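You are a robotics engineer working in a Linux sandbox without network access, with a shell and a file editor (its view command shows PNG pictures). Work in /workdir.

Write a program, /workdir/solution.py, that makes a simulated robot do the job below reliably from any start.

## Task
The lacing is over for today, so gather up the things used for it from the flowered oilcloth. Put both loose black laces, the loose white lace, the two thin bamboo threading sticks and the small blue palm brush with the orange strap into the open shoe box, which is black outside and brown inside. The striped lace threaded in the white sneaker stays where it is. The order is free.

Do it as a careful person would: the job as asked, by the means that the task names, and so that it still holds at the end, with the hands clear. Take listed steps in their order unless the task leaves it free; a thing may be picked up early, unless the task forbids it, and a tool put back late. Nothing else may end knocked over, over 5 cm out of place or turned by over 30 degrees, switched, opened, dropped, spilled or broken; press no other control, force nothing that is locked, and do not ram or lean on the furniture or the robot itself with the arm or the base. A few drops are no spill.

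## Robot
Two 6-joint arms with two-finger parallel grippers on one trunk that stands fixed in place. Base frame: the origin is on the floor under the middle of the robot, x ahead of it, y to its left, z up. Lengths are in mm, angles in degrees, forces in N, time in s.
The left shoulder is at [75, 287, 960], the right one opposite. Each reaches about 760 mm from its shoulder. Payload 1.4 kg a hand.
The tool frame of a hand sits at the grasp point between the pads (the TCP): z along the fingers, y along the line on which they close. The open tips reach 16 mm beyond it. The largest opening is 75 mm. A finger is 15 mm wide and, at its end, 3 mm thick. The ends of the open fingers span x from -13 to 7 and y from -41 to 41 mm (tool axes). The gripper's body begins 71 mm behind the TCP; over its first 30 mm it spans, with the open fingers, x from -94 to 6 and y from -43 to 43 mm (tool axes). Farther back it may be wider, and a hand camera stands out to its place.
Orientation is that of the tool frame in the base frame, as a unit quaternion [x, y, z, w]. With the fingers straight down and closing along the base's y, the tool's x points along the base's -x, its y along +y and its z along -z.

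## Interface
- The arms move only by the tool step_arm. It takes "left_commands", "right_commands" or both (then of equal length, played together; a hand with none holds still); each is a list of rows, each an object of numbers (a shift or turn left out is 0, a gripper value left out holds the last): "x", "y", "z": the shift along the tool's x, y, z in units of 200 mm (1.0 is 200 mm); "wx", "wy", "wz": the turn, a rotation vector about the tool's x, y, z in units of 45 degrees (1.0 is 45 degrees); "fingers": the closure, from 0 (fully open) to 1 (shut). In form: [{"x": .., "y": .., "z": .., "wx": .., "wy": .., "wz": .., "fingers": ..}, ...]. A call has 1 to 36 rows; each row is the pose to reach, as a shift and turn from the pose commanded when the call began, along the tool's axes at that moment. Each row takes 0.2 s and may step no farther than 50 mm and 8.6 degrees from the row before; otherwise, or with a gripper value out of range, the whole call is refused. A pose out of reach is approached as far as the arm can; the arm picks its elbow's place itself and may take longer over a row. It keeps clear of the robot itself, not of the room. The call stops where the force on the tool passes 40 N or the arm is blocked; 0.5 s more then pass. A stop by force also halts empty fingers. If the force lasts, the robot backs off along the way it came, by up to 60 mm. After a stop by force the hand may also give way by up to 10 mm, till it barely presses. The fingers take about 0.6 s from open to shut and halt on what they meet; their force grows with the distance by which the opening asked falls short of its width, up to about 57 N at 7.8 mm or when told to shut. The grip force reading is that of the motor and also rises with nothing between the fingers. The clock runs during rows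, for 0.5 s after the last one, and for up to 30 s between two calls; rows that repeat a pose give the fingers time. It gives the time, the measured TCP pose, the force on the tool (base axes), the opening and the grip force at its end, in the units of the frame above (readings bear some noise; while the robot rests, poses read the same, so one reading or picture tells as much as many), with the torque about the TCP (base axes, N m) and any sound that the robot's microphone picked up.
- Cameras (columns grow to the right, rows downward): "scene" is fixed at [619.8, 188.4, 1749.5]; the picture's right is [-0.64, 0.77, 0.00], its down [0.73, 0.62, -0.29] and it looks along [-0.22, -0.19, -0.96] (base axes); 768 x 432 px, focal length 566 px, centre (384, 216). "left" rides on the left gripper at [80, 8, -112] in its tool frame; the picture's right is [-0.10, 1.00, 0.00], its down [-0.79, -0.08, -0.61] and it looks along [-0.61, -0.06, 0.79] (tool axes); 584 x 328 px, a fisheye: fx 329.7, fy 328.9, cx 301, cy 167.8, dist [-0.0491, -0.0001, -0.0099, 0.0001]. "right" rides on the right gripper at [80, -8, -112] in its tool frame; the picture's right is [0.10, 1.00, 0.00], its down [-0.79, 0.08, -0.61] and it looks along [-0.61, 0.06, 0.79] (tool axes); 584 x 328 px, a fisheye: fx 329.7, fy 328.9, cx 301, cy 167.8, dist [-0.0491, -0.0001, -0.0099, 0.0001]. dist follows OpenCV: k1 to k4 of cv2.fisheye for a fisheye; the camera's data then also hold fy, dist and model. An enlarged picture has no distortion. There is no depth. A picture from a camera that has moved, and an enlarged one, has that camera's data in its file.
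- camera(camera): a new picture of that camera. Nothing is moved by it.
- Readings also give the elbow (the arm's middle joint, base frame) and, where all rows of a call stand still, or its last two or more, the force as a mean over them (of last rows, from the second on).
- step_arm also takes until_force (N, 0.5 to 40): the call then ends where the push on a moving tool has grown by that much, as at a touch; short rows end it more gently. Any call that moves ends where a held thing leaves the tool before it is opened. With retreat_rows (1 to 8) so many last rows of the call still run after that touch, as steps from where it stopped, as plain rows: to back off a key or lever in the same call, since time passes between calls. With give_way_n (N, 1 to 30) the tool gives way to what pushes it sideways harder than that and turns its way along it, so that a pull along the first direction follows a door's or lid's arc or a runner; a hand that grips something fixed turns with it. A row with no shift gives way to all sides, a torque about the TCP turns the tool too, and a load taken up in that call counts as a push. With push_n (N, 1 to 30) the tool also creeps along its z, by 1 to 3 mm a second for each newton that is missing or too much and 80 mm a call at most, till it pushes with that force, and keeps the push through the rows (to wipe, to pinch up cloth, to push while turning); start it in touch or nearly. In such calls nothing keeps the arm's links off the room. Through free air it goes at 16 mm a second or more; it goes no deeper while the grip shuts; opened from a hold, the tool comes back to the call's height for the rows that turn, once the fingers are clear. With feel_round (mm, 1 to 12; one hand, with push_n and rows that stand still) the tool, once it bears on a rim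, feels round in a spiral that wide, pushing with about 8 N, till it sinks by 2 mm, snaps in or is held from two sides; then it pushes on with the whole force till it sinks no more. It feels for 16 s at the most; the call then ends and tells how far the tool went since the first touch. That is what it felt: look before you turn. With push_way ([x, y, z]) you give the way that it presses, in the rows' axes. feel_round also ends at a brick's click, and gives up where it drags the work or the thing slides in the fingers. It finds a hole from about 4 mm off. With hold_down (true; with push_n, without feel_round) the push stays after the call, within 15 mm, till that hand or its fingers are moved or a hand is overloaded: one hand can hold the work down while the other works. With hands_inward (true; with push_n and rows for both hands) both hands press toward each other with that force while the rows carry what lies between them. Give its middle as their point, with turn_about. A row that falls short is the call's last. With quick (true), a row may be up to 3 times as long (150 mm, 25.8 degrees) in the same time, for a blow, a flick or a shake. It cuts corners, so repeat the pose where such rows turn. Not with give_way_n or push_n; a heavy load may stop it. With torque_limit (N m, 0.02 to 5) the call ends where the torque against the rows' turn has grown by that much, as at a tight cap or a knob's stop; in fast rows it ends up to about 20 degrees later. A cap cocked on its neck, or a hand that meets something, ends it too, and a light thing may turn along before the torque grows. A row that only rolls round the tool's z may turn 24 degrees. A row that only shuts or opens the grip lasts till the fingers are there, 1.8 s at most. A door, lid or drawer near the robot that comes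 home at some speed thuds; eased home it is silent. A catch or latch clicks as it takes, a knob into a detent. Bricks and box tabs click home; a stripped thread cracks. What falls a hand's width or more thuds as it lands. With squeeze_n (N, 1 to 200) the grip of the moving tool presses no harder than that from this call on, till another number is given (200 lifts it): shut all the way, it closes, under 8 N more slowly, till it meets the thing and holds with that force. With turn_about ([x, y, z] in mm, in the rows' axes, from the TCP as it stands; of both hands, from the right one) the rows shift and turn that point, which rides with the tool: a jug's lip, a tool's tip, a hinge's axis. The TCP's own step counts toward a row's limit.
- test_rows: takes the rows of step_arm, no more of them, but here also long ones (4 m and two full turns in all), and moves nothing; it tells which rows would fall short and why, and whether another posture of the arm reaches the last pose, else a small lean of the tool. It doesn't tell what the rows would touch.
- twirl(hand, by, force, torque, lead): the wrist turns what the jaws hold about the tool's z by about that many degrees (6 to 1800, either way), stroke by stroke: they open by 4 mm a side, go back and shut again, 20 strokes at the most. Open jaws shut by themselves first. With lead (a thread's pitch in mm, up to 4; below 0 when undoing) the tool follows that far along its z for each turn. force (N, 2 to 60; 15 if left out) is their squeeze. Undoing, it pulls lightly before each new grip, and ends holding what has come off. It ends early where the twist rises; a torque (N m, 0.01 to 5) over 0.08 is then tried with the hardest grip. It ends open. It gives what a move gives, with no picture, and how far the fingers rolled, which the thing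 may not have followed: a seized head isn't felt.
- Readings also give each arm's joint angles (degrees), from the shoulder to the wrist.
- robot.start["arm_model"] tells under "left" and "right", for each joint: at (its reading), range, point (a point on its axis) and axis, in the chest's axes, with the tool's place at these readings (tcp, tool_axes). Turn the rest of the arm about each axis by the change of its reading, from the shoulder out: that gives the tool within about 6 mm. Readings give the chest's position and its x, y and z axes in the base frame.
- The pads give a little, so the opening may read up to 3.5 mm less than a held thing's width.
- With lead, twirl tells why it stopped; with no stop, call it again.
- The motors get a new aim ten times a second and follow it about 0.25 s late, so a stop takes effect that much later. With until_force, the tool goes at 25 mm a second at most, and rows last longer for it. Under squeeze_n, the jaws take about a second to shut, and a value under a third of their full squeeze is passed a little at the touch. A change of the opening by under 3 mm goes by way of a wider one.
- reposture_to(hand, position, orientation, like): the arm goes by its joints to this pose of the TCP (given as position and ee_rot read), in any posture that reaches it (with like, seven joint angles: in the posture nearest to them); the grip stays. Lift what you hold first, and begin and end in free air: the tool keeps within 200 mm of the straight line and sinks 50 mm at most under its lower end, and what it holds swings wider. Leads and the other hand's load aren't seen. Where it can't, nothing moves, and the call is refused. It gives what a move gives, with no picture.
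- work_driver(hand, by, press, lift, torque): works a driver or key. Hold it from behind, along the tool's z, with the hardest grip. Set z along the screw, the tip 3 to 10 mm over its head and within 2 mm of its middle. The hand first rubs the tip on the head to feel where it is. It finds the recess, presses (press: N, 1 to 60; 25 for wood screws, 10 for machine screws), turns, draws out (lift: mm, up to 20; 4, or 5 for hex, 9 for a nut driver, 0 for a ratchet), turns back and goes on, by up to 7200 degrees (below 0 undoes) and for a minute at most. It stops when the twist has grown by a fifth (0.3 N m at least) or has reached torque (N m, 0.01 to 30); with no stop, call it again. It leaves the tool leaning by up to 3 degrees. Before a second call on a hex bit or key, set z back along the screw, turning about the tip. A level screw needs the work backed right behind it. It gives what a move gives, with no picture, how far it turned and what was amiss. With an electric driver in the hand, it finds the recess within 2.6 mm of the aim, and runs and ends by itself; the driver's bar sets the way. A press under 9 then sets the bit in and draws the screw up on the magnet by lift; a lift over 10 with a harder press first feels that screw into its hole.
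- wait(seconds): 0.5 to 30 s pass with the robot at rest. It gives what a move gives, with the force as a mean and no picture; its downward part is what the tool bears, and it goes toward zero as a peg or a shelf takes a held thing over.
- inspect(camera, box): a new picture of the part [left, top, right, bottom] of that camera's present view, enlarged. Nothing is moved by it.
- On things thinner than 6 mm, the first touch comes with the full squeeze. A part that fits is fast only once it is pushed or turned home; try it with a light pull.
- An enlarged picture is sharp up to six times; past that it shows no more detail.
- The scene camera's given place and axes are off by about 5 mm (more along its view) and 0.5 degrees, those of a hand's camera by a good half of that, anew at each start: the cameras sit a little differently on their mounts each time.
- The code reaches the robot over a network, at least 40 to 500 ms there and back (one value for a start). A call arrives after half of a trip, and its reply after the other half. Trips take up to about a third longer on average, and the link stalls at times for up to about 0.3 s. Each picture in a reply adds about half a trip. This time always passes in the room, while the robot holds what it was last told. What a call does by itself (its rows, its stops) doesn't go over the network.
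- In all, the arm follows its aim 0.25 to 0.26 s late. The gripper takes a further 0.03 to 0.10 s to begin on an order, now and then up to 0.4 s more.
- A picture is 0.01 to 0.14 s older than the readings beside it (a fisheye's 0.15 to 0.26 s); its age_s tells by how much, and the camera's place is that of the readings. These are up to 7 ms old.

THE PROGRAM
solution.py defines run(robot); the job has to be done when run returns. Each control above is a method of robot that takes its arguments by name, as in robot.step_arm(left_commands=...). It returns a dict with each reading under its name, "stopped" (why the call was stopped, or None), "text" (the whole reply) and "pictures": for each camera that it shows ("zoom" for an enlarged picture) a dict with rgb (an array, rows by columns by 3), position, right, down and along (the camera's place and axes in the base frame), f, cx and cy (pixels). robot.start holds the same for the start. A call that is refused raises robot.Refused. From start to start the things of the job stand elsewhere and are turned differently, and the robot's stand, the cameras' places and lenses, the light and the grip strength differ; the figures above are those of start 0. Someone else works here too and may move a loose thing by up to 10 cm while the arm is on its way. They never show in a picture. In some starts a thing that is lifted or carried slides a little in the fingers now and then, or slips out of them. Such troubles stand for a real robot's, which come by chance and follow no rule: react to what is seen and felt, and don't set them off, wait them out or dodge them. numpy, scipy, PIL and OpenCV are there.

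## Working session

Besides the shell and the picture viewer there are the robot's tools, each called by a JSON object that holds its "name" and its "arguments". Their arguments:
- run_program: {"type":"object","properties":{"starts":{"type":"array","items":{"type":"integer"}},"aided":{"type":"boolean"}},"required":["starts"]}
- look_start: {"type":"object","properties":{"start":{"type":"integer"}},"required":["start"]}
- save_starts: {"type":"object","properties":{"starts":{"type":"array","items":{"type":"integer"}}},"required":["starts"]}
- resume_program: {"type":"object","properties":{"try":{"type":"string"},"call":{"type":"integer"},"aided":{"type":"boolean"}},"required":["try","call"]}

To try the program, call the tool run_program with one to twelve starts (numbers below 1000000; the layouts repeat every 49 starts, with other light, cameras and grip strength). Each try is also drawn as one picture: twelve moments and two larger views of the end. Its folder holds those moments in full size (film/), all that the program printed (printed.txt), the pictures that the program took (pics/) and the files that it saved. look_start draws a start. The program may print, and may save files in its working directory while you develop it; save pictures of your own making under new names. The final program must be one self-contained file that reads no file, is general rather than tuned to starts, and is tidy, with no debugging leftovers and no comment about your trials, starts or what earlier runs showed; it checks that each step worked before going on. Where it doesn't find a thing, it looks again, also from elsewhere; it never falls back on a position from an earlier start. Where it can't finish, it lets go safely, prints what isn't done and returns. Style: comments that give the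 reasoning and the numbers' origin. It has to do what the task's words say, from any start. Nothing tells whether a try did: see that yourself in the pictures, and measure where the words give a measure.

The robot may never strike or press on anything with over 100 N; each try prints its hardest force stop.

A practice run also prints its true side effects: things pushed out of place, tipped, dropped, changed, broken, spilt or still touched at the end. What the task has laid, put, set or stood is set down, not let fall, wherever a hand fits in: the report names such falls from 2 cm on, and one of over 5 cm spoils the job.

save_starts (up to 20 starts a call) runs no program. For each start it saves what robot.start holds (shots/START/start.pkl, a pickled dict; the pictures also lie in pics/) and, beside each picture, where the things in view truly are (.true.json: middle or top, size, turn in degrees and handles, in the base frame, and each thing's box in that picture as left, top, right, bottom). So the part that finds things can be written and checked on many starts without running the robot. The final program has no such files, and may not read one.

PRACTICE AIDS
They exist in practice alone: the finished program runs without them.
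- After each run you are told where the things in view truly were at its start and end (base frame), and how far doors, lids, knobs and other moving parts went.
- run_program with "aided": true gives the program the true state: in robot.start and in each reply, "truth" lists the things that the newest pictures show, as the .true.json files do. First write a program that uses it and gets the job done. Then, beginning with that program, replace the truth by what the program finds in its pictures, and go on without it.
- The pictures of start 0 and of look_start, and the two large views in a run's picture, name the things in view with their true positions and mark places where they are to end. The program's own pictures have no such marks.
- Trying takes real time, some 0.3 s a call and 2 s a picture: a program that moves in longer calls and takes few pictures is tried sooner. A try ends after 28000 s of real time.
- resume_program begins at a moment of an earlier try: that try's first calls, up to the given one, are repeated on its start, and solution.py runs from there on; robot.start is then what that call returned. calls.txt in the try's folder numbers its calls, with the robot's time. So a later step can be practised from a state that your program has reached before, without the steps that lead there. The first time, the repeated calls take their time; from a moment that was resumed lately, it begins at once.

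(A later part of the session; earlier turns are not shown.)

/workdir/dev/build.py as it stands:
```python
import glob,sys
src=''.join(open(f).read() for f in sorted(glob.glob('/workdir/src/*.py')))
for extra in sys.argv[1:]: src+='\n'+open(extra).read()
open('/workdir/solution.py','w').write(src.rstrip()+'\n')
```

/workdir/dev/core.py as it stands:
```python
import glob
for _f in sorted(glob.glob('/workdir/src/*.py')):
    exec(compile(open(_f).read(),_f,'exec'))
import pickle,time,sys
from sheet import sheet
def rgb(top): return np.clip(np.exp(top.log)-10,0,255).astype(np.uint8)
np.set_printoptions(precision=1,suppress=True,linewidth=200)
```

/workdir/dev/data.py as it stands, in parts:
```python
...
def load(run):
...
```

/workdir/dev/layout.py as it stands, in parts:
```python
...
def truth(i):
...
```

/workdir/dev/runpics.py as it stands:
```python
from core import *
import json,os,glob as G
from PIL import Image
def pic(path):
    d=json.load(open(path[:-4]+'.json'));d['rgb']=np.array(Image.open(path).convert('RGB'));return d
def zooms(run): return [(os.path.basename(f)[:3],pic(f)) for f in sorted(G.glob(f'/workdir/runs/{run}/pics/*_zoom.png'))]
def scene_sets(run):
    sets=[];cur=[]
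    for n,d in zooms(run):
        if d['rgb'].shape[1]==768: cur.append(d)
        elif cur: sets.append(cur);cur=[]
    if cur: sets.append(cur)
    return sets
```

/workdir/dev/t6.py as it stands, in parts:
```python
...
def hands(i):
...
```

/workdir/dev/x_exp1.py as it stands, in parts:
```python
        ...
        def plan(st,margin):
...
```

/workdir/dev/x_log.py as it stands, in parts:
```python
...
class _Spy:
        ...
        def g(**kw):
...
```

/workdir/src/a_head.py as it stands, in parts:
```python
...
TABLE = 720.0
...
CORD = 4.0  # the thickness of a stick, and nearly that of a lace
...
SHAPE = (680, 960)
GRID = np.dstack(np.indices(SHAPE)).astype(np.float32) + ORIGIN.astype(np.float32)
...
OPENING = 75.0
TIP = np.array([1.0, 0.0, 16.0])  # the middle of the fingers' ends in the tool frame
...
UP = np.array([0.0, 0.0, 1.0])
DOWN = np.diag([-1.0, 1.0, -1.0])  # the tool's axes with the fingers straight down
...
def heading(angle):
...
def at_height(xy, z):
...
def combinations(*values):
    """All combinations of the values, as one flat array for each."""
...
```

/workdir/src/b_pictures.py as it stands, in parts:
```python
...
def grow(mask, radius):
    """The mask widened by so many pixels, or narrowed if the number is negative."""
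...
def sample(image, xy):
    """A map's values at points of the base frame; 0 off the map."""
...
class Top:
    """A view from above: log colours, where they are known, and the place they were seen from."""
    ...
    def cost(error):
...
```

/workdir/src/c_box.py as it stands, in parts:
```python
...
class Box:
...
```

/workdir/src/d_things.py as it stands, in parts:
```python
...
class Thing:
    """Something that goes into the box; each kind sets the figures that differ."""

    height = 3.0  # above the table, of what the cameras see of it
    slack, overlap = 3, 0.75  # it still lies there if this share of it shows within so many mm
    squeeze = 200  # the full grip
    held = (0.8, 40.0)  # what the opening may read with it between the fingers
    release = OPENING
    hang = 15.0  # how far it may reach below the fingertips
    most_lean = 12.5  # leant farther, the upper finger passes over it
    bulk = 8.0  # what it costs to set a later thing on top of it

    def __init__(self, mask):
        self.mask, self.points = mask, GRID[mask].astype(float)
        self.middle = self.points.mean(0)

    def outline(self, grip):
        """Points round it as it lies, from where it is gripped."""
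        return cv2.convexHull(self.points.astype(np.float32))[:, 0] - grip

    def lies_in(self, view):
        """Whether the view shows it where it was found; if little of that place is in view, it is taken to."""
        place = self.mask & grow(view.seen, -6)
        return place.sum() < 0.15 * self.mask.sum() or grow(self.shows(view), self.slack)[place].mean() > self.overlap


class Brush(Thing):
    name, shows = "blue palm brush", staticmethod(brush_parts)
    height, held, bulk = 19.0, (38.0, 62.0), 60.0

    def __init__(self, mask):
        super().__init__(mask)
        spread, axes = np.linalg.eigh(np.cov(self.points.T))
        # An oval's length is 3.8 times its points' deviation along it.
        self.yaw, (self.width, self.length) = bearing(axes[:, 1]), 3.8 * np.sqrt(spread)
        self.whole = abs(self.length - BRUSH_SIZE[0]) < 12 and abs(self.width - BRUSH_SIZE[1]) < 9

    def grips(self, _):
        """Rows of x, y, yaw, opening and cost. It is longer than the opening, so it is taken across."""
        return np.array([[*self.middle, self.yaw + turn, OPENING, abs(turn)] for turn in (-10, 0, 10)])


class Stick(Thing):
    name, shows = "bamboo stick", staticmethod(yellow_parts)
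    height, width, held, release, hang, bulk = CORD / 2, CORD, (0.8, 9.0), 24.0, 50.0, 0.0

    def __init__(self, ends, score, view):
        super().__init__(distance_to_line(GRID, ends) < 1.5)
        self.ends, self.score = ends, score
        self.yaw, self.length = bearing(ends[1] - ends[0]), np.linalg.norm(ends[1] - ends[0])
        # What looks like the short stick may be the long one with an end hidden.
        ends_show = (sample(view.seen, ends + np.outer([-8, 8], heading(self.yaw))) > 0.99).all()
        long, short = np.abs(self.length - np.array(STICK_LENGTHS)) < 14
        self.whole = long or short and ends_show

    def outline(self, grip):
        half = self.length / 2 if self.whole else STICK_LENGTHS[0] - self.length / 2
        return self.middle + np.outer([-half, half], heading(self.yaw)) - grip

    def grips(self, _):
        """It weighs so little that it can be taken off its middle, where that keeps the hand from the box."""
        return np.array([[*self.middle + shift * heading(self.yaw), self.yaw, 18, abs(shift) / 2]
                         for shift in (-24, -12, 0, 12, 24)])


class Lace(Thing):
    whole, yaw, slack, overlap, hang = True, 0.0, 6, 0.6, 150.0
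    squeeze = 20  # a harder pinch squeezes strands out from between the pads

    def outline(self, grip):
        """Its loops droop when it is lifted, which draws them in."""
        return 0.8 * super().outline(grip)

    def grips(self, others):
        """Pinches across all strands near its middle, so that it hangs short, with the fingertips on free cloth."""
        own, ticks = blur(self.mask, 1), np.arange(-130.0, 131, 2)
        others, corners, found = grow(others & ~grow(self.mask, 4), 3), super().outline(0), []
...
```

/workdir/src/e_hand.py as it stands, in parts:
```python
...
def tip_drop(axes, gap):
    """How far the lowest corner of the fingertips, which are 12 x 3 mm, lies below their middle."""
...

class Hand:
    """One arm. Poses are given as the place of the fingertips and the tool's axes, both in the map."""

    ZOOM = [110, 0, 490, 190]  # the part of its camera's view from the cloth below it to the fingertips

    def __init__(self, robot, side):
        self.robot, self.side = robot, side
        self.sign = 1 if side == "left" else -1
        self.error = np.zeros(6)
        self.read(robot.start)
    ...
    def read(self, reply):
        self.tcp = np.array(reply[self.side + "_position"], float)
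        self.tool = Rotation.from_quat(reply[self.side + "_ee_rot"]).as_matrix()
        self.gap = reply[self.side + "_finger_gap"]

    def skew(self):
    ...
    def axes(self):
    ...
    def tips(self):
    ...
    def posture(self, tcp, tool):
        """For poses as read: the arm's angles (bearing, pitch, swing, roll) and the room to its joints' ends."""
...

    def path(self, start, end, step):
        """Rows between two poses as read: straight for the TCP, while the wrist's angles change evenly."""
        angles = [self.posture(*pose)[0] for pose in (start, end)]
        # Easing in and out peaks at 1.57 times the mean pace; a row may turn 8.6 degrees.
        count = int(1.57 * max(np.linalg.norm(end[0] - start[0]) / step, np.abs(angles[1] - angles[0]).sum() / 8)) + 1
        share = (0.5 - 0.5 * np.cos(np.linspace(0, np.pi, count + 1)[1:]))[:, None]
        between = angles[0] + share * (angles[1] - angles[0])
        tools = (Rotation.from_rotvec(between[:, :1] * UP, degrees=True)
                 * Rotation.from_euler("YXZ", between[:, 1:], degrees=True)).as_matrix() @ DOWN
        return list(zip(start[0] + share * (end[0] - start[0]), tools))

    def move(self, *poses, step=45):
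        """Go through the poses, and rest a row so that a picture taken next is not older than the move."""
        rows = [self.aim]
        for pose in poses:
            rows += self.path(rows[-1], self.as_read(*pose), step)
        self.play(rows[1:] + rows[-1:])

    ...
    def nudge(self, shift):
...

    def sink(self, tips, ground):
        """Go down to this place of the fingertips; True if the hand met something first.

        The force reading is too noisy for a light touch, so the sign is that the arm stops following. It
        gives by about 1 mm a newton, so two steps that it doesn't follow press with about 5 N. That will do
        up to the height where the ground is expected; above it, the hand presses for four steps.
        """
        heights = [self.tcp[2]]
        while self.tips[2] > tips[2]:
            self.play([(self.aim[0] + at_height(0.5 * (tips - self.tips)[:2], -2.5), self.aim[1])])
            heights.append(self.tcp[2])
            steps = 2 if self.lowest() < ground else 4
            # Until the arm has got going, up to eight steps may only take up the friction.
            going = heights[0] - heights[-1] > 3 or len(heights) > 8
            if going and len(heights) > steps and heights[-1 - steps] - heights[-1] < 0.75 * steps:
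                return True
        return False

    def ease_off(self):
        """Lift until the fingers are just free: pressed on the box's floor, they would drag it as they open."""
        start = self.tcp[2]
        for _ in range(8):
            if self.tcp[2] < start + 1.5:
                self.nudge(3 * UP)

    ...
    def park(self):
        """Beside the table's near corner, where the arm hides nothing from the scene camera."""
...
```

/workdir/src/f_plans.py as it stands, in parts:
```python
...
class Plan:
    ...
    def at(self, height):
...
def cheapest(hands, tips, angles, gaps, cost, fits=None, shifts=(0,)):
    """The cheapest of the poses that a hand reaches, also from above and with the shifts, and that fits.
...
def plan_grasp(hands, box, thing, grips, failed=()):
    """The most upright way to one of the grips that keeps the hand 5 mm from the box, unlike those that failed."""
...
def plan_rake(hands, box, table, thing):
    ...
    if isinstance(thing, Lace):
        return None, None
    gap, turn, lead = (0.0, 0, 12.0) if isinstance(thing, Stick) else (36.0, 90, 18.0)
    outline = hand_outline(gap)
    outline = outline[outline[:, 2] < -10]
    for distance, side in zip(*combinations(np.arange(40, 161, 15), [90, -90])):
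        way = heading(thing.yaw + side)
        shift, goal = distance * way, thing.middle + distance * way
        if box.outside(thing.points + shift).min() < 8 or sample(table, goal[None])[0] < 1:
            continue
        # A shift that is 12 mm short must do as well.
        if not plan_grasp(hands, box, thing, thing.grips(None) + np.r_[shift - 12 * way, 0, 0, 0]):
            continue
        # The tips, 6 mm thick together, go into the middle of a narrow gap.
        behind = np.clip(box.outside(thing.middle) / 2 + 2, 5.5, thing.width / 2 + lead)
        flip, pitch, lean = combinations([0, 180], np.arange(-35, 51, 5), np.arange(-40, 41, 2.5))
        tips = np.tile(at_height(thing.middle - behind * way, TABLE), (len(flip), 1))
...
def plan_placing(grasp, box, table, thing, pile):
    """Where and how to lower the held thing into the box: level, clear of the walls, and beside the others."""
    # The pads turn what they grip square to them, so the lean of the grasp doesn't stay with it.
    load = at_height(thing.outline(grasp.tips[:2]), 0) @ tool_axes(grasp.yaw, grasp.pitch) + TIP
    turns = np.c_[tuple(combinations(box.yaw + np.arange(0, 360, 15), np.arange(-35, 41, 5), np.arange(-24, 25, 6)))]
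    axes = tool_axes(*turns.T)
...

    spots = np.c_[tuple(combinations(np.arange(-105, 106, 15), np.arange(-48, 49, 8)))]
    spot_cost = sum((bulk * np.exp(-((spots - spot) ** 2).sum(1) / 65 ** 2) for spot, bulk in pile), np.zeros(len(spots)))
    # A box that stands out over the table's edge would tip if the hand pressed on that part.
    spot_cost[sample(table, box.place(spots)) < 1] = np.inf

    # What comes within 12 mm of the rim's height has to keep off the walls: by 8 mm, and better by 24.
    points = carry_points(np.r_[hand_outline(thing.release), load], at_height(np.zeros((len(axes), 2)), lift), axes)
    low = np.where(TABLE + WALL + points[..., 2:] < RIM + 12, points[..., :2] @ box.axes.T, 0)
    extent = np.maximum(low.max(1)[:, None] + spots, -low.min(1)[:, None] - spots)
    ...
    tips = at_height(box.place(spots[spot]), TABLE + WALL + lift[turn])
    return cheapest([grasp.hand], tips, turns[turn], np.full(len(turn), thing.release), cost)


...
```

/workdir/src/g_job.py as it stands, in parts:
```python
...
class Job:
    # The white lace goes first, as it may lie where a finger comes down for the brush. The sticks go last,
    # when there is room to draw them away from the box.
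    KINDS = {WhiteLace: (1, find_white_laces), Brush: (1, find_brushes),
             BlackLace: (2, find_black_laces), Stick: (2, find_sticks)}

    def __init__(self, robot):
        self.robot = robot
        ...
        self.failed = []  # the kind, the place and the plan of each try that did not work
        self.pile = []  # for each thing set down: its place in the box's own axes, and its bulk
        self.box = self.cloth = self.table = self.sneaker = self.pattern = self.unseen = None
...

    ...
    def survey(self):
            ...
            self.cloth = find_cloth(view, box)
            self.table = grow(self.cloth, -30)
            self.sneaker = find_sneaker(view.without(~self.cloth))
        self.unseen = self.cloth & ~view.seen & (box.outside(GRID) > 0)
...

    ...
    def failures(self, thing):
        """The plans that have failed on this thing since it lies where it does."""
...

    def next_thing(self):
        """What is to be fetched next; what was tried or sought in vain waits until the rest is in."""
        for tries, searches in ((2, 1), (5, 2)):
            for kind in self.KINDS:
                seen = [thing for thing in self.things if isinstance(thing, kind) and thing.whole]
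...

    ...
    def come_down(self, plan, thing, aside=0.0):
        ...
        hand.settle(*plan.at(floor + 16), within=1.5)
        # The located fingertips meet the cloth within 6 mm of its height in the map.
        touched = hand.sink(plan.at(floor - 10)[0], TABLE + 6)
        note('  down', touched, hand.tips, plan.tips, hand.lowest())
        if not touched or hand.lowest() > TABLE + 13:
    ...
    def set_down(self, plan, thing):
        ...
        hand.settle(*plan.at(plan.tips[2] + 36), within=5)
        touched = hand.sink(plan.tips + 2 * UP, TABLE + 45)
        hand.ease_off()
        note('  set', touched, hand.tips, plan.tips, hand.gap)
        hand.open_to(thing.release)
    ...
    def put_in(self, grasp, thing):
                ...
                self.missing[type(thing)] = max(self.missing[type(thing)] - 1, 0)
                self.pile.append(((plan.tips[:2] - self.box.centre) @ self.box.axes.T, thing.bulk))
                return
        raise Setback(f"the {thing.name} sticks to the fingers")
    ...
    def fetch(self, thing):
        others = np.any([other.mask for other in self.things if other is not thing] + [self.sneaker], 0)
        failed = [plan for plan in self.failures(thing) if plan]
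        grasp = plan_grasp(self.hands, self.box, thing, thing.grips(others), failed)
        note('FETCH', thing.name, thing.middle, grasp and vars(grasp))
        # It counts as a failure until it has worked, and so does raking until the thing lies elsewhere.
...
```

```bash
cd /workdir && python3 - <<'E'
p='src/e_hand.py';s=open(p).read()
old=s[s.index("    def path(self"):s.index("    def move(self")]
new='''    def path(self, start, end, step):
        """Rows between two poses as read: straight for the TCP, while the wrist's angles change evenly."""
        (first, first_room), (last, last_room) = self.posture(*start), self.posture(*end)
        share = np.linspace(0, 1, 41)[:, None]
        places, angles = start[0] + share * (end[0] - start[0]), first + share * (last - first)
        # Where the wrist would come to its end midway, the fingers pitch outward by as much as it takes.
        options = angles[:, None] - np.arange(0, 31)[:, None] * [0, 1, 0, 0]
        room = self.posture(np.repeat(places, 31, 0), wrist_axes(options.reshape(-1, 4)))[1].reshape(-1, 31)
        angles = options[np.arange(41), np.minimum(room, min(first_room, last_room, 4) - 0.5).argmax(1)]
        # Easing in and out peaks at 1.57 times the mean pace; a row may turn 8.6 degrees.
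        rows = np.maximum(np.linalg.norm(np.diff(places, axis=0), axis=1) / step, np.abs(np.diff(angles, axis=0)).sum(1) / 8)
        rows = np.r_[0, np.cumsum(rows + 1e-6)]
        moments = rows[-1] * (0.5 - 0.5 * np.cos(np.linspace(0, np.pi, int(1.57 * rows[-1]) + 2)[1:]))
        poses = np.array([np.interp(moments, rows, values) for values in np.c_[places, angles].T]).T
        return list(zip(poses[:, :3], wrist_axes(poses[:, 3:])))

'''
s=s.replace(old,new)
s=s.replace('''class Hand:
''','''def wrist_axes(angles):
    """The tool's axes for rows of an arm's bearing, pitch, swing and roll."""
    bearings = Rotation.from_rotvec(angles[:, :1] * UP, degrees=True)
    return (bearings * Rotation.from_euler("YXZ", angles[:, 1:], degrees=True)).as_matrix() @ DOWN


class Hand:
''')
old=s[s.index("    def sink(self"):s.index("    def ease_off(self")]
new='''    def sink(self, tips):
        """Go down to this place of the fingertips; True if the hand met something first.

        Friction alone holds the arm back now and then, and shows as up to 4 N. So it takes both signs to tell
        a touch: the arm stays put for two steps, and the force is higher than that.
        """
        heights, stuck = [self.tcp[2]], 0
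        while self.tips[2] > tips[2]:
            # Steering sideways while the fingers rest on something would drag it.
            self.nudge(at_height(0.5 * (tips - self.tips)[:2] * (stuck == 0), -2.5))
            heights.append(self.tcp[2])
            stuck = stuck + 1 if heights[-2] - heights[-1] < 1 else 0
            going = heights[0] - heights[-1] > 3
            if stuck >= (2 if going and self.force[2] > 4 else 9):
                return True
        return False

'''
s=s.replace(old,new)
s=s.replace('''        self.gap = reply[self.side + "_finger_gap"]
''','''        self.gap, self.force = reply[self.side + "_finger_gap"], reply[self.side + "_force"]
''')
open(p,'w').write(s)

p='src/d_things.py';s=open(p).read()
old=s[s.index("    def grips(self, _):\n        \"\"\"Rows of x"):s.index("class Stick(Thing)")]
new='''    def grips(self, _):
        """Rows of x, y, yaw, opening and cost. It is longer than the opening, so it is taken more or less across."""
        found = []
        for shift, turn in zip(*combinations(np.arange(-20, 21, 10), np.arange(-30, 31, 10))):
            place, side = self.middle + shift * heading(self.yaw), heading(self.yaw + turn + 90)
            # Up to the brush's height a finger is some 24 mm wide, and it needs 5 mm of room to come down.
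            across = (self.points - place)[np.abs((self.points - place) @ heading(self.yaw + turn)) < 12] @ side
            if np.ptp(across) < OPENING - 10:
                middle = place + side * (across.min() + across.max()) / 2
                found.append([*middle, self.yaw + turn, OPENING, 1.2 * abs(turn) + 1.2 * abs(shift)])
        return np.reshape(found, (-1, 5))


'''
s=s.replace(old,new)
s=s.replace("    height, held, bulk = 19.0, (38.0, 62.0), 60.0\n","    height, held, most_lean, bulk = 19.0, (36.0, 66.0), 17.5, 40.0\n")
s=s.replace('''    bulk = 8.0  # what it costs to set a later thing on top of it
''','''    rest = 7.0  # how high over the box's floor it is let go; the located hand may be 5 mm lower than it seems
    bulk = 8.0  # what it costs to bring the fingers down on it, once it lies in the box
''')
s=s.replace("    height, width, held, release, hang, bulk = CORD / 2, CORD, (0.8, 9.0), 24.0, 50.0, 0.0\n",
"""    height, width, held, release, hang = CORD / 2, CORD, (0.8, 9.0), 24.0, 50.0
    bulk = 60.0  # lying on laces, it flips if a finger presses on its end
""")
s=s.replace("    whole, yaw, slack, overlap, hang = True, 0.0, 6, 0.6, 150.0\n","    whole, yaw, slack, overlap, hang = True, 0.0, 6, 0.6, 150.0\n    rest = 16.0  # by then most of it lies on the floor\n")
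open(p,'w').write(s)

p='src/f_plans.py';s=open(p).read()
old=s[s.index("    spots = np.c_["):s.index("    # What comes within 12 mm")]
new='''    spots = np.c_[tuple(combinations(np.arange(-105, 106, 15), np.arange(-48, 49, 8)))]
    # A box that stands out over the table's edge would tip if the hand pressed on that part.
    inland = sample(table, box.place(spots))
    spot_cost = np.where(inland > 40, 0.4 * np.maximum(80 - inland, 0), np.inf)
    for points, bulk in pile:
        spot_cost += bulk * np.exp(-((spots[:, None] - points) ** 2).sum(2).min(1) / 35 ** 2)

'''
s=s.replace(old,new)
s=s.replace('''    return cheapest([grasp.hand], tips, turns[turn], np.full(len(turn), thing.release), cost)
''','''    return cheapest([grasp.hand], tips, turns[turn], np.full(len(turn), thing.release), cost)
''')
s=s.replace("sample(table, goal[None])[0] < 1:","sample(table, goal[None])[0] < 30:")
open(p,'w').write(s)

p='src/g_job.py';s=open(p).read()
s=s.replace('''    # The white lace goes first, as it may lie where a finger comes down for the brush. The sticks go last,
    # when there is room to draw them away from the box.
    KINDS = {WhiteLace: (1, find_white_laces), Brush: (1, find_brushes),
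             BlackLace: (2, find_black_laces), Stick: (2, find_sticks)}
''','''    KINDS = {WhiteLace: (1, find_white_laces), Brush: (1, find_brushes),
             BlackLace: (2, find_black_laces), Stick: (2, find_sticks)}
''')
s=s.replace("self.pile = []  # for each thing set down: its place in the box's own axes, and its bulk","self.pile = []  # for each thing set down: its points in the box's own axes, and its bulk")
s=s.replace("            self.table = grow(self.cloth, -30)\n","            self.table = ndimage.distance_transform_edt(self.cloth)  # how far it is to the nearest edge\n")
s=s.replace('''        for tries, searches in ((2, 1), (5, 2)):
''','''        # Rigid things are best laid on the bare floor, so they go first where the fingers can't catch a lace.
        laces = grow(np.any([thing.mask & isinstance(thing, Lace) for thing in self.things] + [self.sneaker], 0), 22)
        for thing in self.things:
            if thing.whole and not (thing.mask & laces).any() and not self.failures(thing):
                grasp = self.grasp_for(thing)
                if grasp and grasp.cost < 40:
                    return thing
        for tries, searches in ((2, 1), (5, 2)):
''')
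s=s.replace('''    def next_thing(self):''','''    def grasp_for(self, thing):
        others = np.any([other.mask for other in self.things if other is not thing] + [self.sneaker], 0)
        return plan_grasp(self.hands, self.box, thing, thing.grips(others), [plan for plan in self.failures(thing) if plan])

    def next_thing(self):''')
s=s.replace('''        others = np.any([other.mask for other in self.things if other is not thing] + [self.sneaker], 0)
        failed = [plan for plan in self.failures(thing) if plan]
        grasp = plan_grasp(self.hands, self.box, thing, thing.grips(others), failed)
''','''        grasp = self.grasp_for(thing)
''')
s=s.replace('''        # The located fingertips meet the cloth within 6 mm of its height in the map.
        touched = hand.sink(plan.at(floor - 10)[0], TABLE + 6)
''','''        # The located fingertips meet the cloth within 7 mm of its height in the map.
        touched = hand.sink(plan.at(floor - 14)[0])
''')
s=s.replace('''        touched = hand.sink(plan.tips + 2 * UP, TABLE + 45)
        hand.ease_off()
''','''        touched = hand.sink(plan.tips + thing.rest * UP)
        if touched:
            hand.ease_off()
''')
s=s.replace('''                self.pile.append(((plan.tips[:2] - self.box.centre) @ self.box.axes.T, thing.bulk))
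''','''                turn = plan.yaw - grasp.yaw
                points = plan.tips[:2] + (thing.points[::20] - grasp.tips[:2]) @ heading(np.array([turn, turn + 90]))
                self.pile.append(((points - self.box.centre) @ self.box.axes.T, thing.bulk))
''')
open(p,'w').write(s)
E
cat > dev/fake.py <<'E'
# kinematic dry run on the true layouts: plans, row limits and joint room
from core import *
from layout import truth
import builtins
LOG=[]
def note(*a): LOG.append(a)
import core; core.note=note
class Fake:
    class Refused(Exception): pass
    def __init__(s,start):
        s.start=start;s.p={k:(np.array(start[k+'_position'],float),Rotation.from_quat(start[k+'_ee_rot']).as_matrix()) for k in('left','right')};s.gap={'left':75,'right':75};s.worst=99;s.rows=0;s.width=0;s.hands=None
    def step_arm(s,**kw):
        side='left' if 'left_commands' in kw else 'right';p0,R0=s.p[side];p,R=p0,R0;h=s.hands[side=='right'];P=[];Q=[]
        assert 1<=len(kw[side+'_commands'])<=36
        for r in kw[side+'_commands']:
            q=p0+R0@np.array([r['x'],r['y'],r['z']])*200;S=R0@Rotation.from_rotvec(np.array([r['wx'],r['wy'],r['wz']])*45,degrees=True).as_matrix()
            assert np.linalg.norm(q-p)<=50 and np.degrees(Rotation.from_matrix(R.T@S).magnitude())<=8.6,(np.linalg.norm(q-p),np.degrees(Rotation.from_matrix(R.T@S).magnitude()))
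            p,R=q,S;P.append(p);Q.append(R);s.rows+=1
        room=h.posture(np.array(P),np.array(Q))[1];s.worst=min(s.worst,room[1:].min() if len(room)>1 else 99)
        s.p[side]=(p,R);g=75*(1-r['fingers']);s.gap[side]=max(g,s.width)
        if g>s.width and 'squeeze_n' in kw: s.width=0
        low=p[2]+(R@TIP)[2]-tip_drop(R,s.gap[side]);pr=p+UP*max(720-low,0)
        return {side+'_position':pr,side+'_ee_rot':Rotation.from_matrix(R).as_quat(),side+'_finger_gap':s.gap[side],side+'_force':[0,0,max(720-low,0)],'stopped':None,'text':''}
def synth(t,shift=(0,0)):
    c=np.array(t['centre'][:2])+shift
    if 'brush' in t['name']:
        u=(GRID-c)@heading(np.array([t['yaw'],t['yaw']+90])).T;return Brush((np.abs(u[...,0]/41)**3+np.abs(u[...,1]/25)**3)<1)
    if 'stick' in t['name']:
        return Stick(c+np.outer([-.5,.5],heading(t['yaw']))*t['size'][0],1,Top(np.zeros(SHAPE+(3,)),np.ones(SHAPE,bool),None))
def setup(i):
    st=pickle.load(open(f'/workdir/shots/{i}/start.pkl','rb'));R=Fake(st);J=Job(R);R.hands=J.hands;T=truth(i)
    b=[t for t in T if t['name']=='shoe box'][0];J.box=Box(b['centre'][:2],b['yaw'])
    w=[t for t in T if t['name']=='white lace'][0]['centre'];o=np.array(w[:2])-[419,-253]
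    J.cloth=((GRID>=o+[350,-335])&(GRID<=o+[850,335])).all(2);J.table=ndimage.distance_transform_edt(J.cloth);J.sneaker=np.zeros(SHAPE,bool)
    J.look=lambda hand:(Dummy(),True);J.box_has_moved=lambda:False
    return R,J,T
class Dummy:
    position=np.array([0,0,2000.])
    def top(s,z): return Top(np.zeros(SHAPE+(3,),np.float32),np.zeros(SHAPE,bool),None)
def short(p): return p and f'{p.hand.side[0]} {p.tips[:2].round()} c{p.cost:.0f} y{p.yaw:.0f} p{p.pitch:.0f} l{p.lean:.0f}'
if __name__=='__main__':
  for i in (list(map(int,sys.argv[1:])) or range(40)):
    R,J,T=setup(i);out=f'{i:2d}'
    for t in sorted(T,key=lambda t:'brush' not in t['name']):
        th=synth(t)
        if th is None: continue
        J.things=[th];LOG.clear();R.worst=99;g=J.grasp_for(th)
        R.width=0
        o=Hand.open_to
        def ot(s,gap,squeeze=200):
            if gap==0 and squeeze==200: R.width=48 if isinstance(th,Brush) else 2.4
            o(s,gap,squeeze)
        Hand.open_to=ot
        try: J.fetch(th)
        except Setback as e: out+=f' SETBACK {e}'
        Hand.open_to=o
        for h in J.hands: h.park()
        pl=[a[1] for a in LOG if a[0]=='  placing']
        out+=f" | {t['name'][:5]} "+(f"c{g.cost:.0f} p{g.pitch:.0f} l{g.lean:.0f}" if g else 'RAKE')+(f" >c{pl[0]['cost']:.0f} z{pl[0]['tips'][2]:.0f}" if pl and pl[0] else '')+(f' ROOM{R.worst:.0f}' if R.worst<2 else '')
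    print(out,flush=True)
E
cd dev && nproc && time (seq 0 39 | xargs -P 4 -n 10 python3 fake.py | sort -n)
```

```text
2
 0 | blue  c14 p-20 l0 >c56 z725 ROOM2 | bambo c0 p0 l0 >c14 z725 | short c13 p-10 l0 >c26 z724
 1 | blue  c16 p5 l0 >c10 z724 ROOM2 | bambo RAKE | short c44 p20 l-10 >c24 z725
 2 | blue  c4 p5 l0 >c5 z724 ROOM1 | bambo RAKE | short c0 p0 l0 >c41 z728
 3 | blue  c59 p-35 l8 >c56 z727 ROOM2 | bambo c0 p0 l0 >c6 z723 | short RAKE
 4 | blue  c0 p0 l0 >c0 z723 ROOM1 | bambo c10 p-5 l0 >c32 z724 | short RAKE
 5 | blue  c0 p0 l0 >c2 z723 ROOM2 | bambo c0 p0 l0 >c35 z723 | short RAKE
 6 | blue  c0 p0 l0 >c7 z723 ROOM2 | bambo c0 p0 l0 >c40 z723 | short c21 p-30 l0 >c72 z732
 7 | blue  c4 p5 l0 >c17 z727 ROOM1 | bambo RAKE | short c21 p30 l0 >c28 z726
 8 | blue  c4 p-5 l0 >c58 z728 ROOM2 | bambo c28 p40 l0 >c36 z727 | short c8 p0 l-2 >c57 z728
 9 | blue  c0 p0 l0 >c21 z727 ROOM2 | bambo c72 p40 l12 >c51 z727 | short c7 p10 l0 >c70 z732
10 | blue  c0 p0 l0 >c29 z728 ROOM1 | bambo c28 p0 l8 >c47 z729 | short c10 p15 l0 >c51 z729
11 | blue  c82 p-30 l12 >c77 z737 ROOM2 | bambo c0 p0 l0 >c62 z730 | short c28 p40 l0 >c41 z727
12 | blue  c8 p0 l2 >c2 z723 | bambo c0 p0 l0 >c36 z726 | short c32 p35 l-2 >c47 z726
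13 | blue  c0 p0 l0 >c1 z723 | bambo RAKE | short RAKE
14 | blue  c0 p0 l0 >c1 z723 | bambo c0 p0 l0 >c28 z723 | short c0 p0 l0 >c34 z728
15 | blue  c0 p0 l0 >c0 z723 | bambo c62 p-35 l-12 >c79 z730 | short c0 p0 l0 >c50 z728
16 | blue  c0 p0 l0 >c48 z728 ROOM1 | bambo RAKE | short RAKE
17 | blue  c60 p-10 l-18 >c29 z728 ROOM2 | bambo c29 p20 l5 >c24 z725 | short c0 p0 l0 >c41 z728
18 | blue  c0 p0 l0 >c3 z723 ROOM2 | bambo c0 p0 l0 >c42 z723 | short c0 p0 l0 >c60 z730
19 | blue  c0 p0 l0 >c0 z723 ROOM1 | bambo c7 p-10 l0 >c25 z724 | short c0 p0 l0 >c53 z728
20 | blue  c0 p0 l0 >c1 z723 ROOM1 | bambo c11 p5 l2 >c33 z724 | short c0 p0 l0 >c52 z728
21 | blue  c4 p5 l0 >c9 z724 ROOM2 | bambo RAKE | short RAKE
22 | blue  c4 p5 l0 >c14 z727 ROOM1 | bambo c14 p20 l0 >c19 z725 | short c36 p-35 l0 >c86 z730
23 | blue  c10 p15 l0 >c58 z732 ROOM1 | bambo RAKE | short c0 p0 l0 >c43 z728
24 | blue  c10 p15 l0 >c14 z725 | bambo c0 p0 l0 >c12 z723 | short c8 p0 l-2 >c23 z723
25 | blue  c4 p5 l0 >c5 z724 ROOM1 | bambo c22 p0 l8 >c40 z723 | short c0 p0 l0 >c46 z728
26 | blue  c0 p0 l0 >c4 z723 ROOM1 | bambo c36 p0 l10 >c39 z723 | short c0 p0 l0 >c36 z728
27 | blue  c10 p15 l0 >c15 z725 ROOM1 | bambo c0 p0 l0 >c13 z723 | short c0 p0 l0 >c32 z725
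28 | blue  c0 p0 l0 >c20 z727 ROOM2 | bambo c0 p0 l0 >c41 z723 | short c58 p30 l-12 >c39 z726
29 | blue  c4 p-5 l0 >c9 z724 ROOM2 | bambo c0 p0 l0 >c55 z730 | short c0 p0 l0 >c31 z728
30 | blue  c7 p10 l0 >c32 z730 ROOM1 | bambo c0 p0 l0 >c39 z728 | short RAKE
31 | blue  c0 p0 l0 >c2 z723 ROOM1 | bambo c0 p0 l0 >c36 z723 | short c6 p0 l0 >c41 z725
32 | blue  c34 p-5 l-10 >c22 z727 ROOM2 | bambo c26 p15 l5 >c19 z725 | short c0 p0 l0 >c36 z728
33 | blue  c0 p0 l0 >c3 z723 ROOM2 | bambo c22 p0 l8 >c23 z723 | short c10 p-15 l0 >c24 z725
34 | blue  c48 p40 l2 >c33 z727 ROOM2 | bambo c10 p15 l0 >c58 z730 | short c40 p40 l0 >c73 z730
35 | blue  c10 p15 l0 >c14 z725 ROOM2 | bambo c0 p0 l0 >c14 z723 | short c24 p35 l0 >c79 z726
36 | blue  c0 p0 l0 >c3 z723 ROOM1 | bambo c0 p0 l0 >c24 z723 | short c0 p0 l0 >c38 z723
37 | blue  c7 p10 l0 >c9 z724 ROOM2 | bambo c0 p0 l0 >c39 z723 | short c39 p-15 l8 >c46 z725
38 | blue  c0 p0 l0 >c3 z723 ROOM1 | bambo c0 p0 l0 >c40 z723 | short c0 p0 l0 >c54 z726
39 | blue  c0 p0 l0 >c29 z728 ROOM1 | bambo c0 p0 l0 >c37 z728 | short c0 p0 l0 >c52 z728
real	0m33.057s
user	1m3.223s
sys	0m1.901s
```

```bash
cd /workdir/dev && python3 build.py x_log.py && cat > summ.sh <<'E'
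#!/bin/bash
# brief of runs: summ.sh 014
for d in /workdir/runs/$1_*; do echo "== $(basename $d)"; grep '^!\|SETBACK\|Traceback\|located None' $d/trace.txt | cut -c1-${2:-150} | head -12; done
E
chmod +x summ.sh
```

```text
(no output)
```

{"name": "run_program", "arguments": {"starts": [0,3,11,17,2,4,6,9]}}

```text
start 0: the program ran to its end; ended at 546 s after 383 calls; force stops 0; side effects: none; picture: runs/014_start0/film.png
truly, at the start (base frame, mm): black lace middle [420.0, 271.0, 725.0]; shoe box middle [465.0, 10.0, 778.0], turned 180.0 degrees; black lace middle [545.0, 275.0, 725.0]; bamboo lacing stick middle [514.0, -224.0, 722.0], turned 94.0 degrees; short bamboo stick middle [419.0, 143.0, 722.0], turned 23.0 degrees; white lace middle [419.0, -253.0, 727.0]; blue palm brush middle [603.0, -239.0, 735.0], turned 65.0 degrees
truly, at the end (base frame, mm): black lace middle [526.0, 57.0, 742.0]; shoe box middle [465.0, 11.0, 778.0], turned 180.0 degrees; black lace middle [553.0, 23.0, 733.0]; bamboo lacing stick middle [500.0, -12.0, 742.0], turned 151.0 degrees; short bamboo stick middle [426.0, -23.0, 739.0], turned 27.0 degrees; white lace middle [405.0, -26.0, 731.0]; blue palm brush middle [435.0, 47.0, 738.0], turned 106.0 degrees
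Trying again: the fingers missed the bamboo stick.
All six things are in the box.

start 3: the program ran to its end; ended at 1334 s after 577 calls; force stops 0; side effects: none; picture: runs/014_start3/film.png
truly, at the start (base frame, mm): black lace middle [420.0, 221.0, 725.0]; shoe box middle [453.0, -42.0, 778.0], turned 88.0 degrees; black lace middle [545.0, 225.0, 725.0]; bamboo lacing stick middle [410.0, -256.0, 722.0], turned 4.0 degrees; short bamboo stick middle [430.0, 125.0, 722.0], turned -180.0 degrees; white lace middle [419.0, -302.0, 727.0]; blue palm brush middle [616.0, -187.0, 735.0], turned -85.0 degrees
truly, at the end (base frame, mm): black lace middle [488.0, 24.0, 729.0]; shoe box middle [453.0, -42.0, 778.0], turned 88.0 degrees; black lace middle [501.0, 7.0, 736.0]; bamboo lacing stick middle [440.0, -23.0, 735.0], turned -76.0 degrees; short bamboo stick middle [494.0, 33.0, 739.0], turned 56.0 degrees; white lace middle [456.0, -87.0, 731.0]; blue palm brush middle [631.0, -181.0, 734.0], turned 110.0 degrees
Trying again: the blue palm brush has been moved.
Trying again: the right arm stopped: stopped in row 32 (right hand): the held thing left the tool; the commanded pose is now the measured one.
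Trying again: the black lace has been moved.
Trying again: the black lace has been moved.
Trying again: the black lace has been moved.
Trying again: the black lace has been moved.
Trying again: the black lace has been moved.
Not set down in the box: 1 x blue palm brush, 1 x black lace

start 11: the program ran to its end; ended at 847 s after 371 calls; force stops 0; side effects: bamboo lacing stick was let fall 4 cm into its place; picture: runs/014_start11/film.png
truly, at the start (base frame, mm): black lace middle [420.0, 321.0, 725.0]; shoe box middle [490.0, 35.0, 778.0], turned -167.0 degrees; black lace middle [545.0, 325.0, 725.0]; bamboo lacing stick middle [466.0, -138.0, 722.0], turned -10.0 degrees; short bamboo stick middle [544.0, 201.0, 722.0], turned -4.0 degrees; white lace middle [419.0, -202.0, 727.0]; blue palm brush middle [672.0, -238.0, 734.0], turned 89.0 degrees
truly, at the end (base frame, mm): black lace middle [445.0, 83.0, 740.0]; shoe box middle [494.0, 26.0, 778.0], turned -169.0 degrees; black lace middle [469.0, 60.0, 731.0]; bamboo lacing stick middle [486.0, -18.0, 726.0], turned 156.0 degrees; short bamboo stick middle [544.0, 201.0, 722.0], turned -4.0 degrees; white lace middle [547.0, 34.0, 730.0]; blue palm brush middle [566.0, -2.0, 746.0], turned -40.0 degrees
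Not set down in the box: 1 x bamboo stick

start 17: the program ran to its end; ended at 692 s after 398 calls; force stops 0; side effects: none; picture: runs/014_start17/film.png
truly, at the start (base frame, mm): black lace middle [420.0, 271.0, 725.0]; shoe box middle [465.0, 10.0, 778.0], turned 180.0 degrees; black lace middle [545.0, 275.0, 725.0]; bamboo lacing stick middle [590.0, -157.0, 722.0], turned 161.0 degrees; short bamboo stick middle [438.0, 184.0, 722.0], turned 6.0 degrees; white lace middle [419.0, -253.0, 727.0]; blue palm brush middle [656.0, -255.0, 734.0], turned -68.0 degrees
truly, at the end (base frame, mm): black lace middle [516.0, 67.0, 744.0]; shoe box middle [465.0, 10.0, 778.0], turned -180.0 degrees; black lace middle [532.0, 44.0, 732.0]; bamboo lacing stick middle [494.0, 5.0, 726.0], turned 164.0 degrees; short bamboo stick middle [408.0, -16.0, 733.0], turned 31.0 degrees; white lace middle [419.0, -28.0, 730.0]; blue palm brush middle [410.0, 32.0, 741.0], turned -136.0 degrees
Trying again: the right arm stopped: short of its goal.
Not set down in the box: 1 x blue palm brush

start 2: the program ran to its end; ended at 613 s after 414 calls; force stops 0; side effects: none; picture: runs/014_start2/film.png
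truly, at the start (base frame, mm): black lace middle [370.0, 271.0, 725.0]; shoe box middle [442.0, -37.0, 778.0], turned 1.0 degrees; black lace middle [495.0, 275.0, 725.0]; bamboo lacing stick middle [388.0, -159.0, 722.0], turned -6.0 degrees; short bamboo stick middle [342.0, 174.0, 722.0], turned 35.0 degrees; white lace middle [369.0, -253.0, 727.0]; blue palm brush middle [525.0, -246.0, 734.0], turned 159.0 degrees
truly, at the end (base frame, mm): black lace middle [522.0, 5.0, 732.0]; shoe box middle [442.0, -37.0, 778.0], turned 1.0 degrees; black lace middle [360.0, -84.0, 750.0]; bamboo lacing stick middle [411.0, 8.0, 733.0], turned 2.0 degrees; short bamboo stick middle [503.0, -14.0, 741.0], turned -147.0 degrees; white lace middle [351.0, -44.0, 733.0]; blue palm brush middle [425.0, -40.0, 738.0], turned -177.0 degrees
All six things are in the box.

start 4: the program ran to its end; ended at 612 s after 383 calls; force stops 0; side effects: none; picture: runs/014_start4/film.png
truly, at the start (base frame, mm): black lace middle [370.0, 271.0, 725.0]; shoe box middle [414.0, 4.0, 778.0], turned 95.0 degrees; black lace middle [495.0, 275.0, 725.0]; bamboo lacing stick middle [445.0, -194.0, 722.0], turned -9.0 degrees; short bamboo stick middle [380.0, 175.0, 722.0], turned -180.0 degrees; white lace middle [369.0, -253.0, 727.0]; blue palm brush middle [444.0, -290.0, 734.0], turned 81.0 degrees
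truly, at the end (base frame, mm): black lace middle [390.0, -79.0, 730.0]; shoe box middle [415.0, 4.0, 778.0], turned 95.0 degrees; black lace middle [403.0, -70.0, 742.0]; bamboo lacing stick middle [383.0, -95.0, 764.0], turned 52.0 degrees; short bamboo stick middle [379.0, 92.0, 726.0], turned 139.0 degrees; white lace middle [462.0, -45.0, 730.0]; blue palm brush middle [417.0, 12.0, 740.0], turned 95.0 degrees
All six things are in the box.

start 6: the program ran to its end; ended at 676 s after 384 calls; force stops 1, the hardest at 40 N; side effects: none; picture: runs/014_start6/film.png
truly, at the start (base frame, mm): black lace middle [370.0, 271.0, 725.0]; shoe box middle [428.0, 15.0, 778.0], turned -162.0 degrees; black lace middle [495.0, 275.0, 725.0]; bamboo lacing stick middle [456.0, -177.0, 722.0], turned 7.0 degrees; short bamboo stick middle [412.0, 168.0, 722.0], turned 175.0 degrees; white lace middle [369.0, -252.0, 727.0]; blue palm brush middle [462.0, -255.0, 734.0], turned 83.0 degrees
truly, at the end (base frame, mm): black lace middle [486.0, 48.0, 728.0]; shoe box middle [428.0, 15.0, 778.0], turned -162.0 degrees; black lace middle [466.0, 48.0, 735.0]; bamboo lacing stick middle [367.0, 48.0, 736.0], turned 21.0 degrees; short bamboo stick middle [437.0, 50.0, 734.0], turned 53.0 degrees; white lace middle [414.0, 4.0, 731.0]; blue palm brush middle [379.0, -32.0, 743.0], turned 110.0 degrees
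Trying again: the left arm stopped: stopped in row 1 (left hand): the force on the tool passed its limit at 40 N (the readings are from after the stop); the commanded pose is now the measured one.
All six things are in the box.

start 9: the program ran to its end; ended at 620 s after 358 calls; force stops 0; side effects: none; picture: runs/014_start9/film.png
truly, at the start (base frame, mm): black lace middle [420.0, 221.0, 725.0]; shoe box middle [498.0, -70.0, 778.0], turned -1.0 degrees; black lace middle [545.0, 225.0, 725.0]; bamboo lacing stick middle [422.0, -189.0, 722.0], turned 11.0 degrees; short bamboo stick middle [386.0, 109.0, 722.0], turned 151.0 degrees; white lace middle [419.0, -302.0, 727.0]; blue palm brush middle [509.0, -348.0, 734.0], turned -73.0 degrees
truly, at the end (base frame, mm): black lace middle [550.0, -61.0, 732.0]; shoe box middle [498.0, -70.0, 778.0], turned -1.0 degrees; black lace middle [547.0, -61.0, 736.0]; bamboo lacing stick middle [556.0, -21.0, 732.0], turned 15.0 degrees; short bamboo stick middle [540.0, -114.0, 738.0], turned 142.0 degrees; white lace middle [470.0, -86.0, 730.0]; blue palm brush middle [422.0, -69.0, 747.0], turned -180.0 degrees
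Trying again: the bamboo stick has been moved.
All six things are in the box.
```

```bash
cd /workdir; for r in 014_start3; do echo == $r; grep '^!\|SETBACK\|FETCH\|placing\|  set \|rake\|  down\|things' runs/$r/trace.txt | sed 's/ True 0 0//g' | cut -c1-230 | uniq | head -42; done
```

```text
== 014_start3
  things ((white lace [ 407.8 -299.1] 2281) (blue palm brush [ 604.9 -187.9] 3542 True 83 0) (black lace [522.8 205. ] 3494) (black lace [400.1 222.9] 2837) (bamboo stick [ 398.3 -256.5] 509 True 167 0.96))
FETCH white lace [ 407.8 -299.1] {hand=right tips=[ 413.  -302.1  720. ] gap=75 cost=25.26 yaw=330 pitch=0 lean=0}
  down True [ 413.8 -302.3  717.9] [ 413.  -302.1  720. ] 717.52
  placing {hand=right tips=[442.5 -73.3 723. ] gap=75 cost=4.48 yaw=88.08 pitch=0 lean=0}
  set False [442.7 -73.6 738.7] [442.5 -73.3 723. ] 7.4
  things ((blue palm brush [ 604.8 -187.9] 3545 True 83 0) (black lace [522.8 205. ] 3491) (black lace [400.2 222.8] 2832) (bamboo stick [ 398.3 -255.5] 510 True 168 0.96))
FETCH bamboo stick [ 398.3 -255.5] {hand=right tips=[ 398.3 -255.5  720. ] gap=18 cost=0 yaw=3.32 pitch=0 lean=0}
  down True [ 398.7 -255.6  718.5] [ 398.3 -255.5  720. ] 718.33
  placing {hand=right tips=[427.9 -27.7 723. ] gap=24 cost=8.91 yaw=283.02 pitch=0 lean=0}
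  set False [430.3 -26.7 727.6] [427.9 -27.7 723. ] 2.5
  things ((blue palm brush [ 604.8 -187.9] 3543 True 83 0) (black lace [522.8 204.9] 3493) (black lace [400.2 222.9] 2838))
FETCH blue palm brush [ 604.8 -187.9] {hand=right tips=[ 605.  -197.7  720. ] gap=75 cost=68 yaw=255.01 pitch=-35 lean=2.5}
SETBACK the blue palm brush has been moved
  things ((blue palm brush [ 608.9 -250.9] 3562 True 84 0) (black lace [522.9 205. ] 3494) (black lace [400.2 222.8] 2840))
FETCH blue palm brush [ 608.9 -250.9] {hand=right tips=[ 609.  -250.9  720. ] gap=75 cost=56 yaw=273.72 pitch=-5 lean=17.5}
  down True [ 609.1 -251.4  730.7] [ 609.  -250.9  720. ] 717.94
  placing {hand=right tips=[484.  -29.7 723.5] gap=75 cost=43.27 yaw=148.08 pitch=-5 lean=0}
! 164 stopped in row 32 (right hand): the held thing left the tool; the commanded pose is now the measured one (stopped in row 32 (right hand): the held thing left the tool; the commanded pose is now the measured one)
SETBACK the right arm stopped: stopped in row 32 (right hand): the held thing left the tool; the commanded pose is now the measured one
  things ((black lace [522.9 205. ] 3493) (black lace [400.2 222.8] 2838) (black lace [ 609.9 -199.4] 1727))
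  things ()
  things ((black lace [505.4 193.4] 2723) (black lace [395.7 226.5] 2660))
  things ()
  things ((black lace [483.6 194. ] 4236) (bamboo stick [421. 123.] 349 True 114 0.98))
  things ()
  things ((black lace [494.  185.4] 2913))
  things ()
  things ((black lace [518.9 193.7] 3088) (black lace [407.5 217.1] 2409) (bamboo stick [421.5 123.4] 348 True 114 0.96))
  things ()
FETCH black lace [400.2 222.8] {hand=left tips=[400.2 220.8 720. ] gap=75 cost=49.22 yaw=90 pitch=0 lean=0}
  down True [399.4 220.5 716.9] [400.2 220.8 720. ] 716.85
  placing {hand=left tips=[485.4  15.4 726.7] gap=55 cost=36.88 yaw=223.09 pitch=-5 lean=6}
  set False [485.4  15.4 742.2] [485.4  15.4 726.7] 4.7
  things ((black lace [530.4 207. ] 3011) (black lace [ 610.  -199.4] 1722))
FETCH black lace [530.4 207. ] {hand=left tips=[530.4 217.  720. ] gap=75 cost=66.97 yaw=90 pitch=0 lean=-2.5}
  down True [532.2 217.  719.9] [530.4 217.  720. ] 718
  placing {hand=left tips=[477.4  15.6 729.9] gap=55 cost=57.84 yaw=253.09 pitch=-5 lean=12}
  set False [479.9  14.1 745.3] [477.4  15.6 729.9] 5.6
  things ((black lace [ 610.  -199.5] 1722))
FETCH black lace [ 610.  -199.5] {hand=right tips=[ 629.7 -185.7  720. ] gap=75 cost=53.24 yaw=30 pitch=35 lean=0}
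SETBACK the black lace has been moved
  things ((black lace [ 610.  -199.4] 1726))
```

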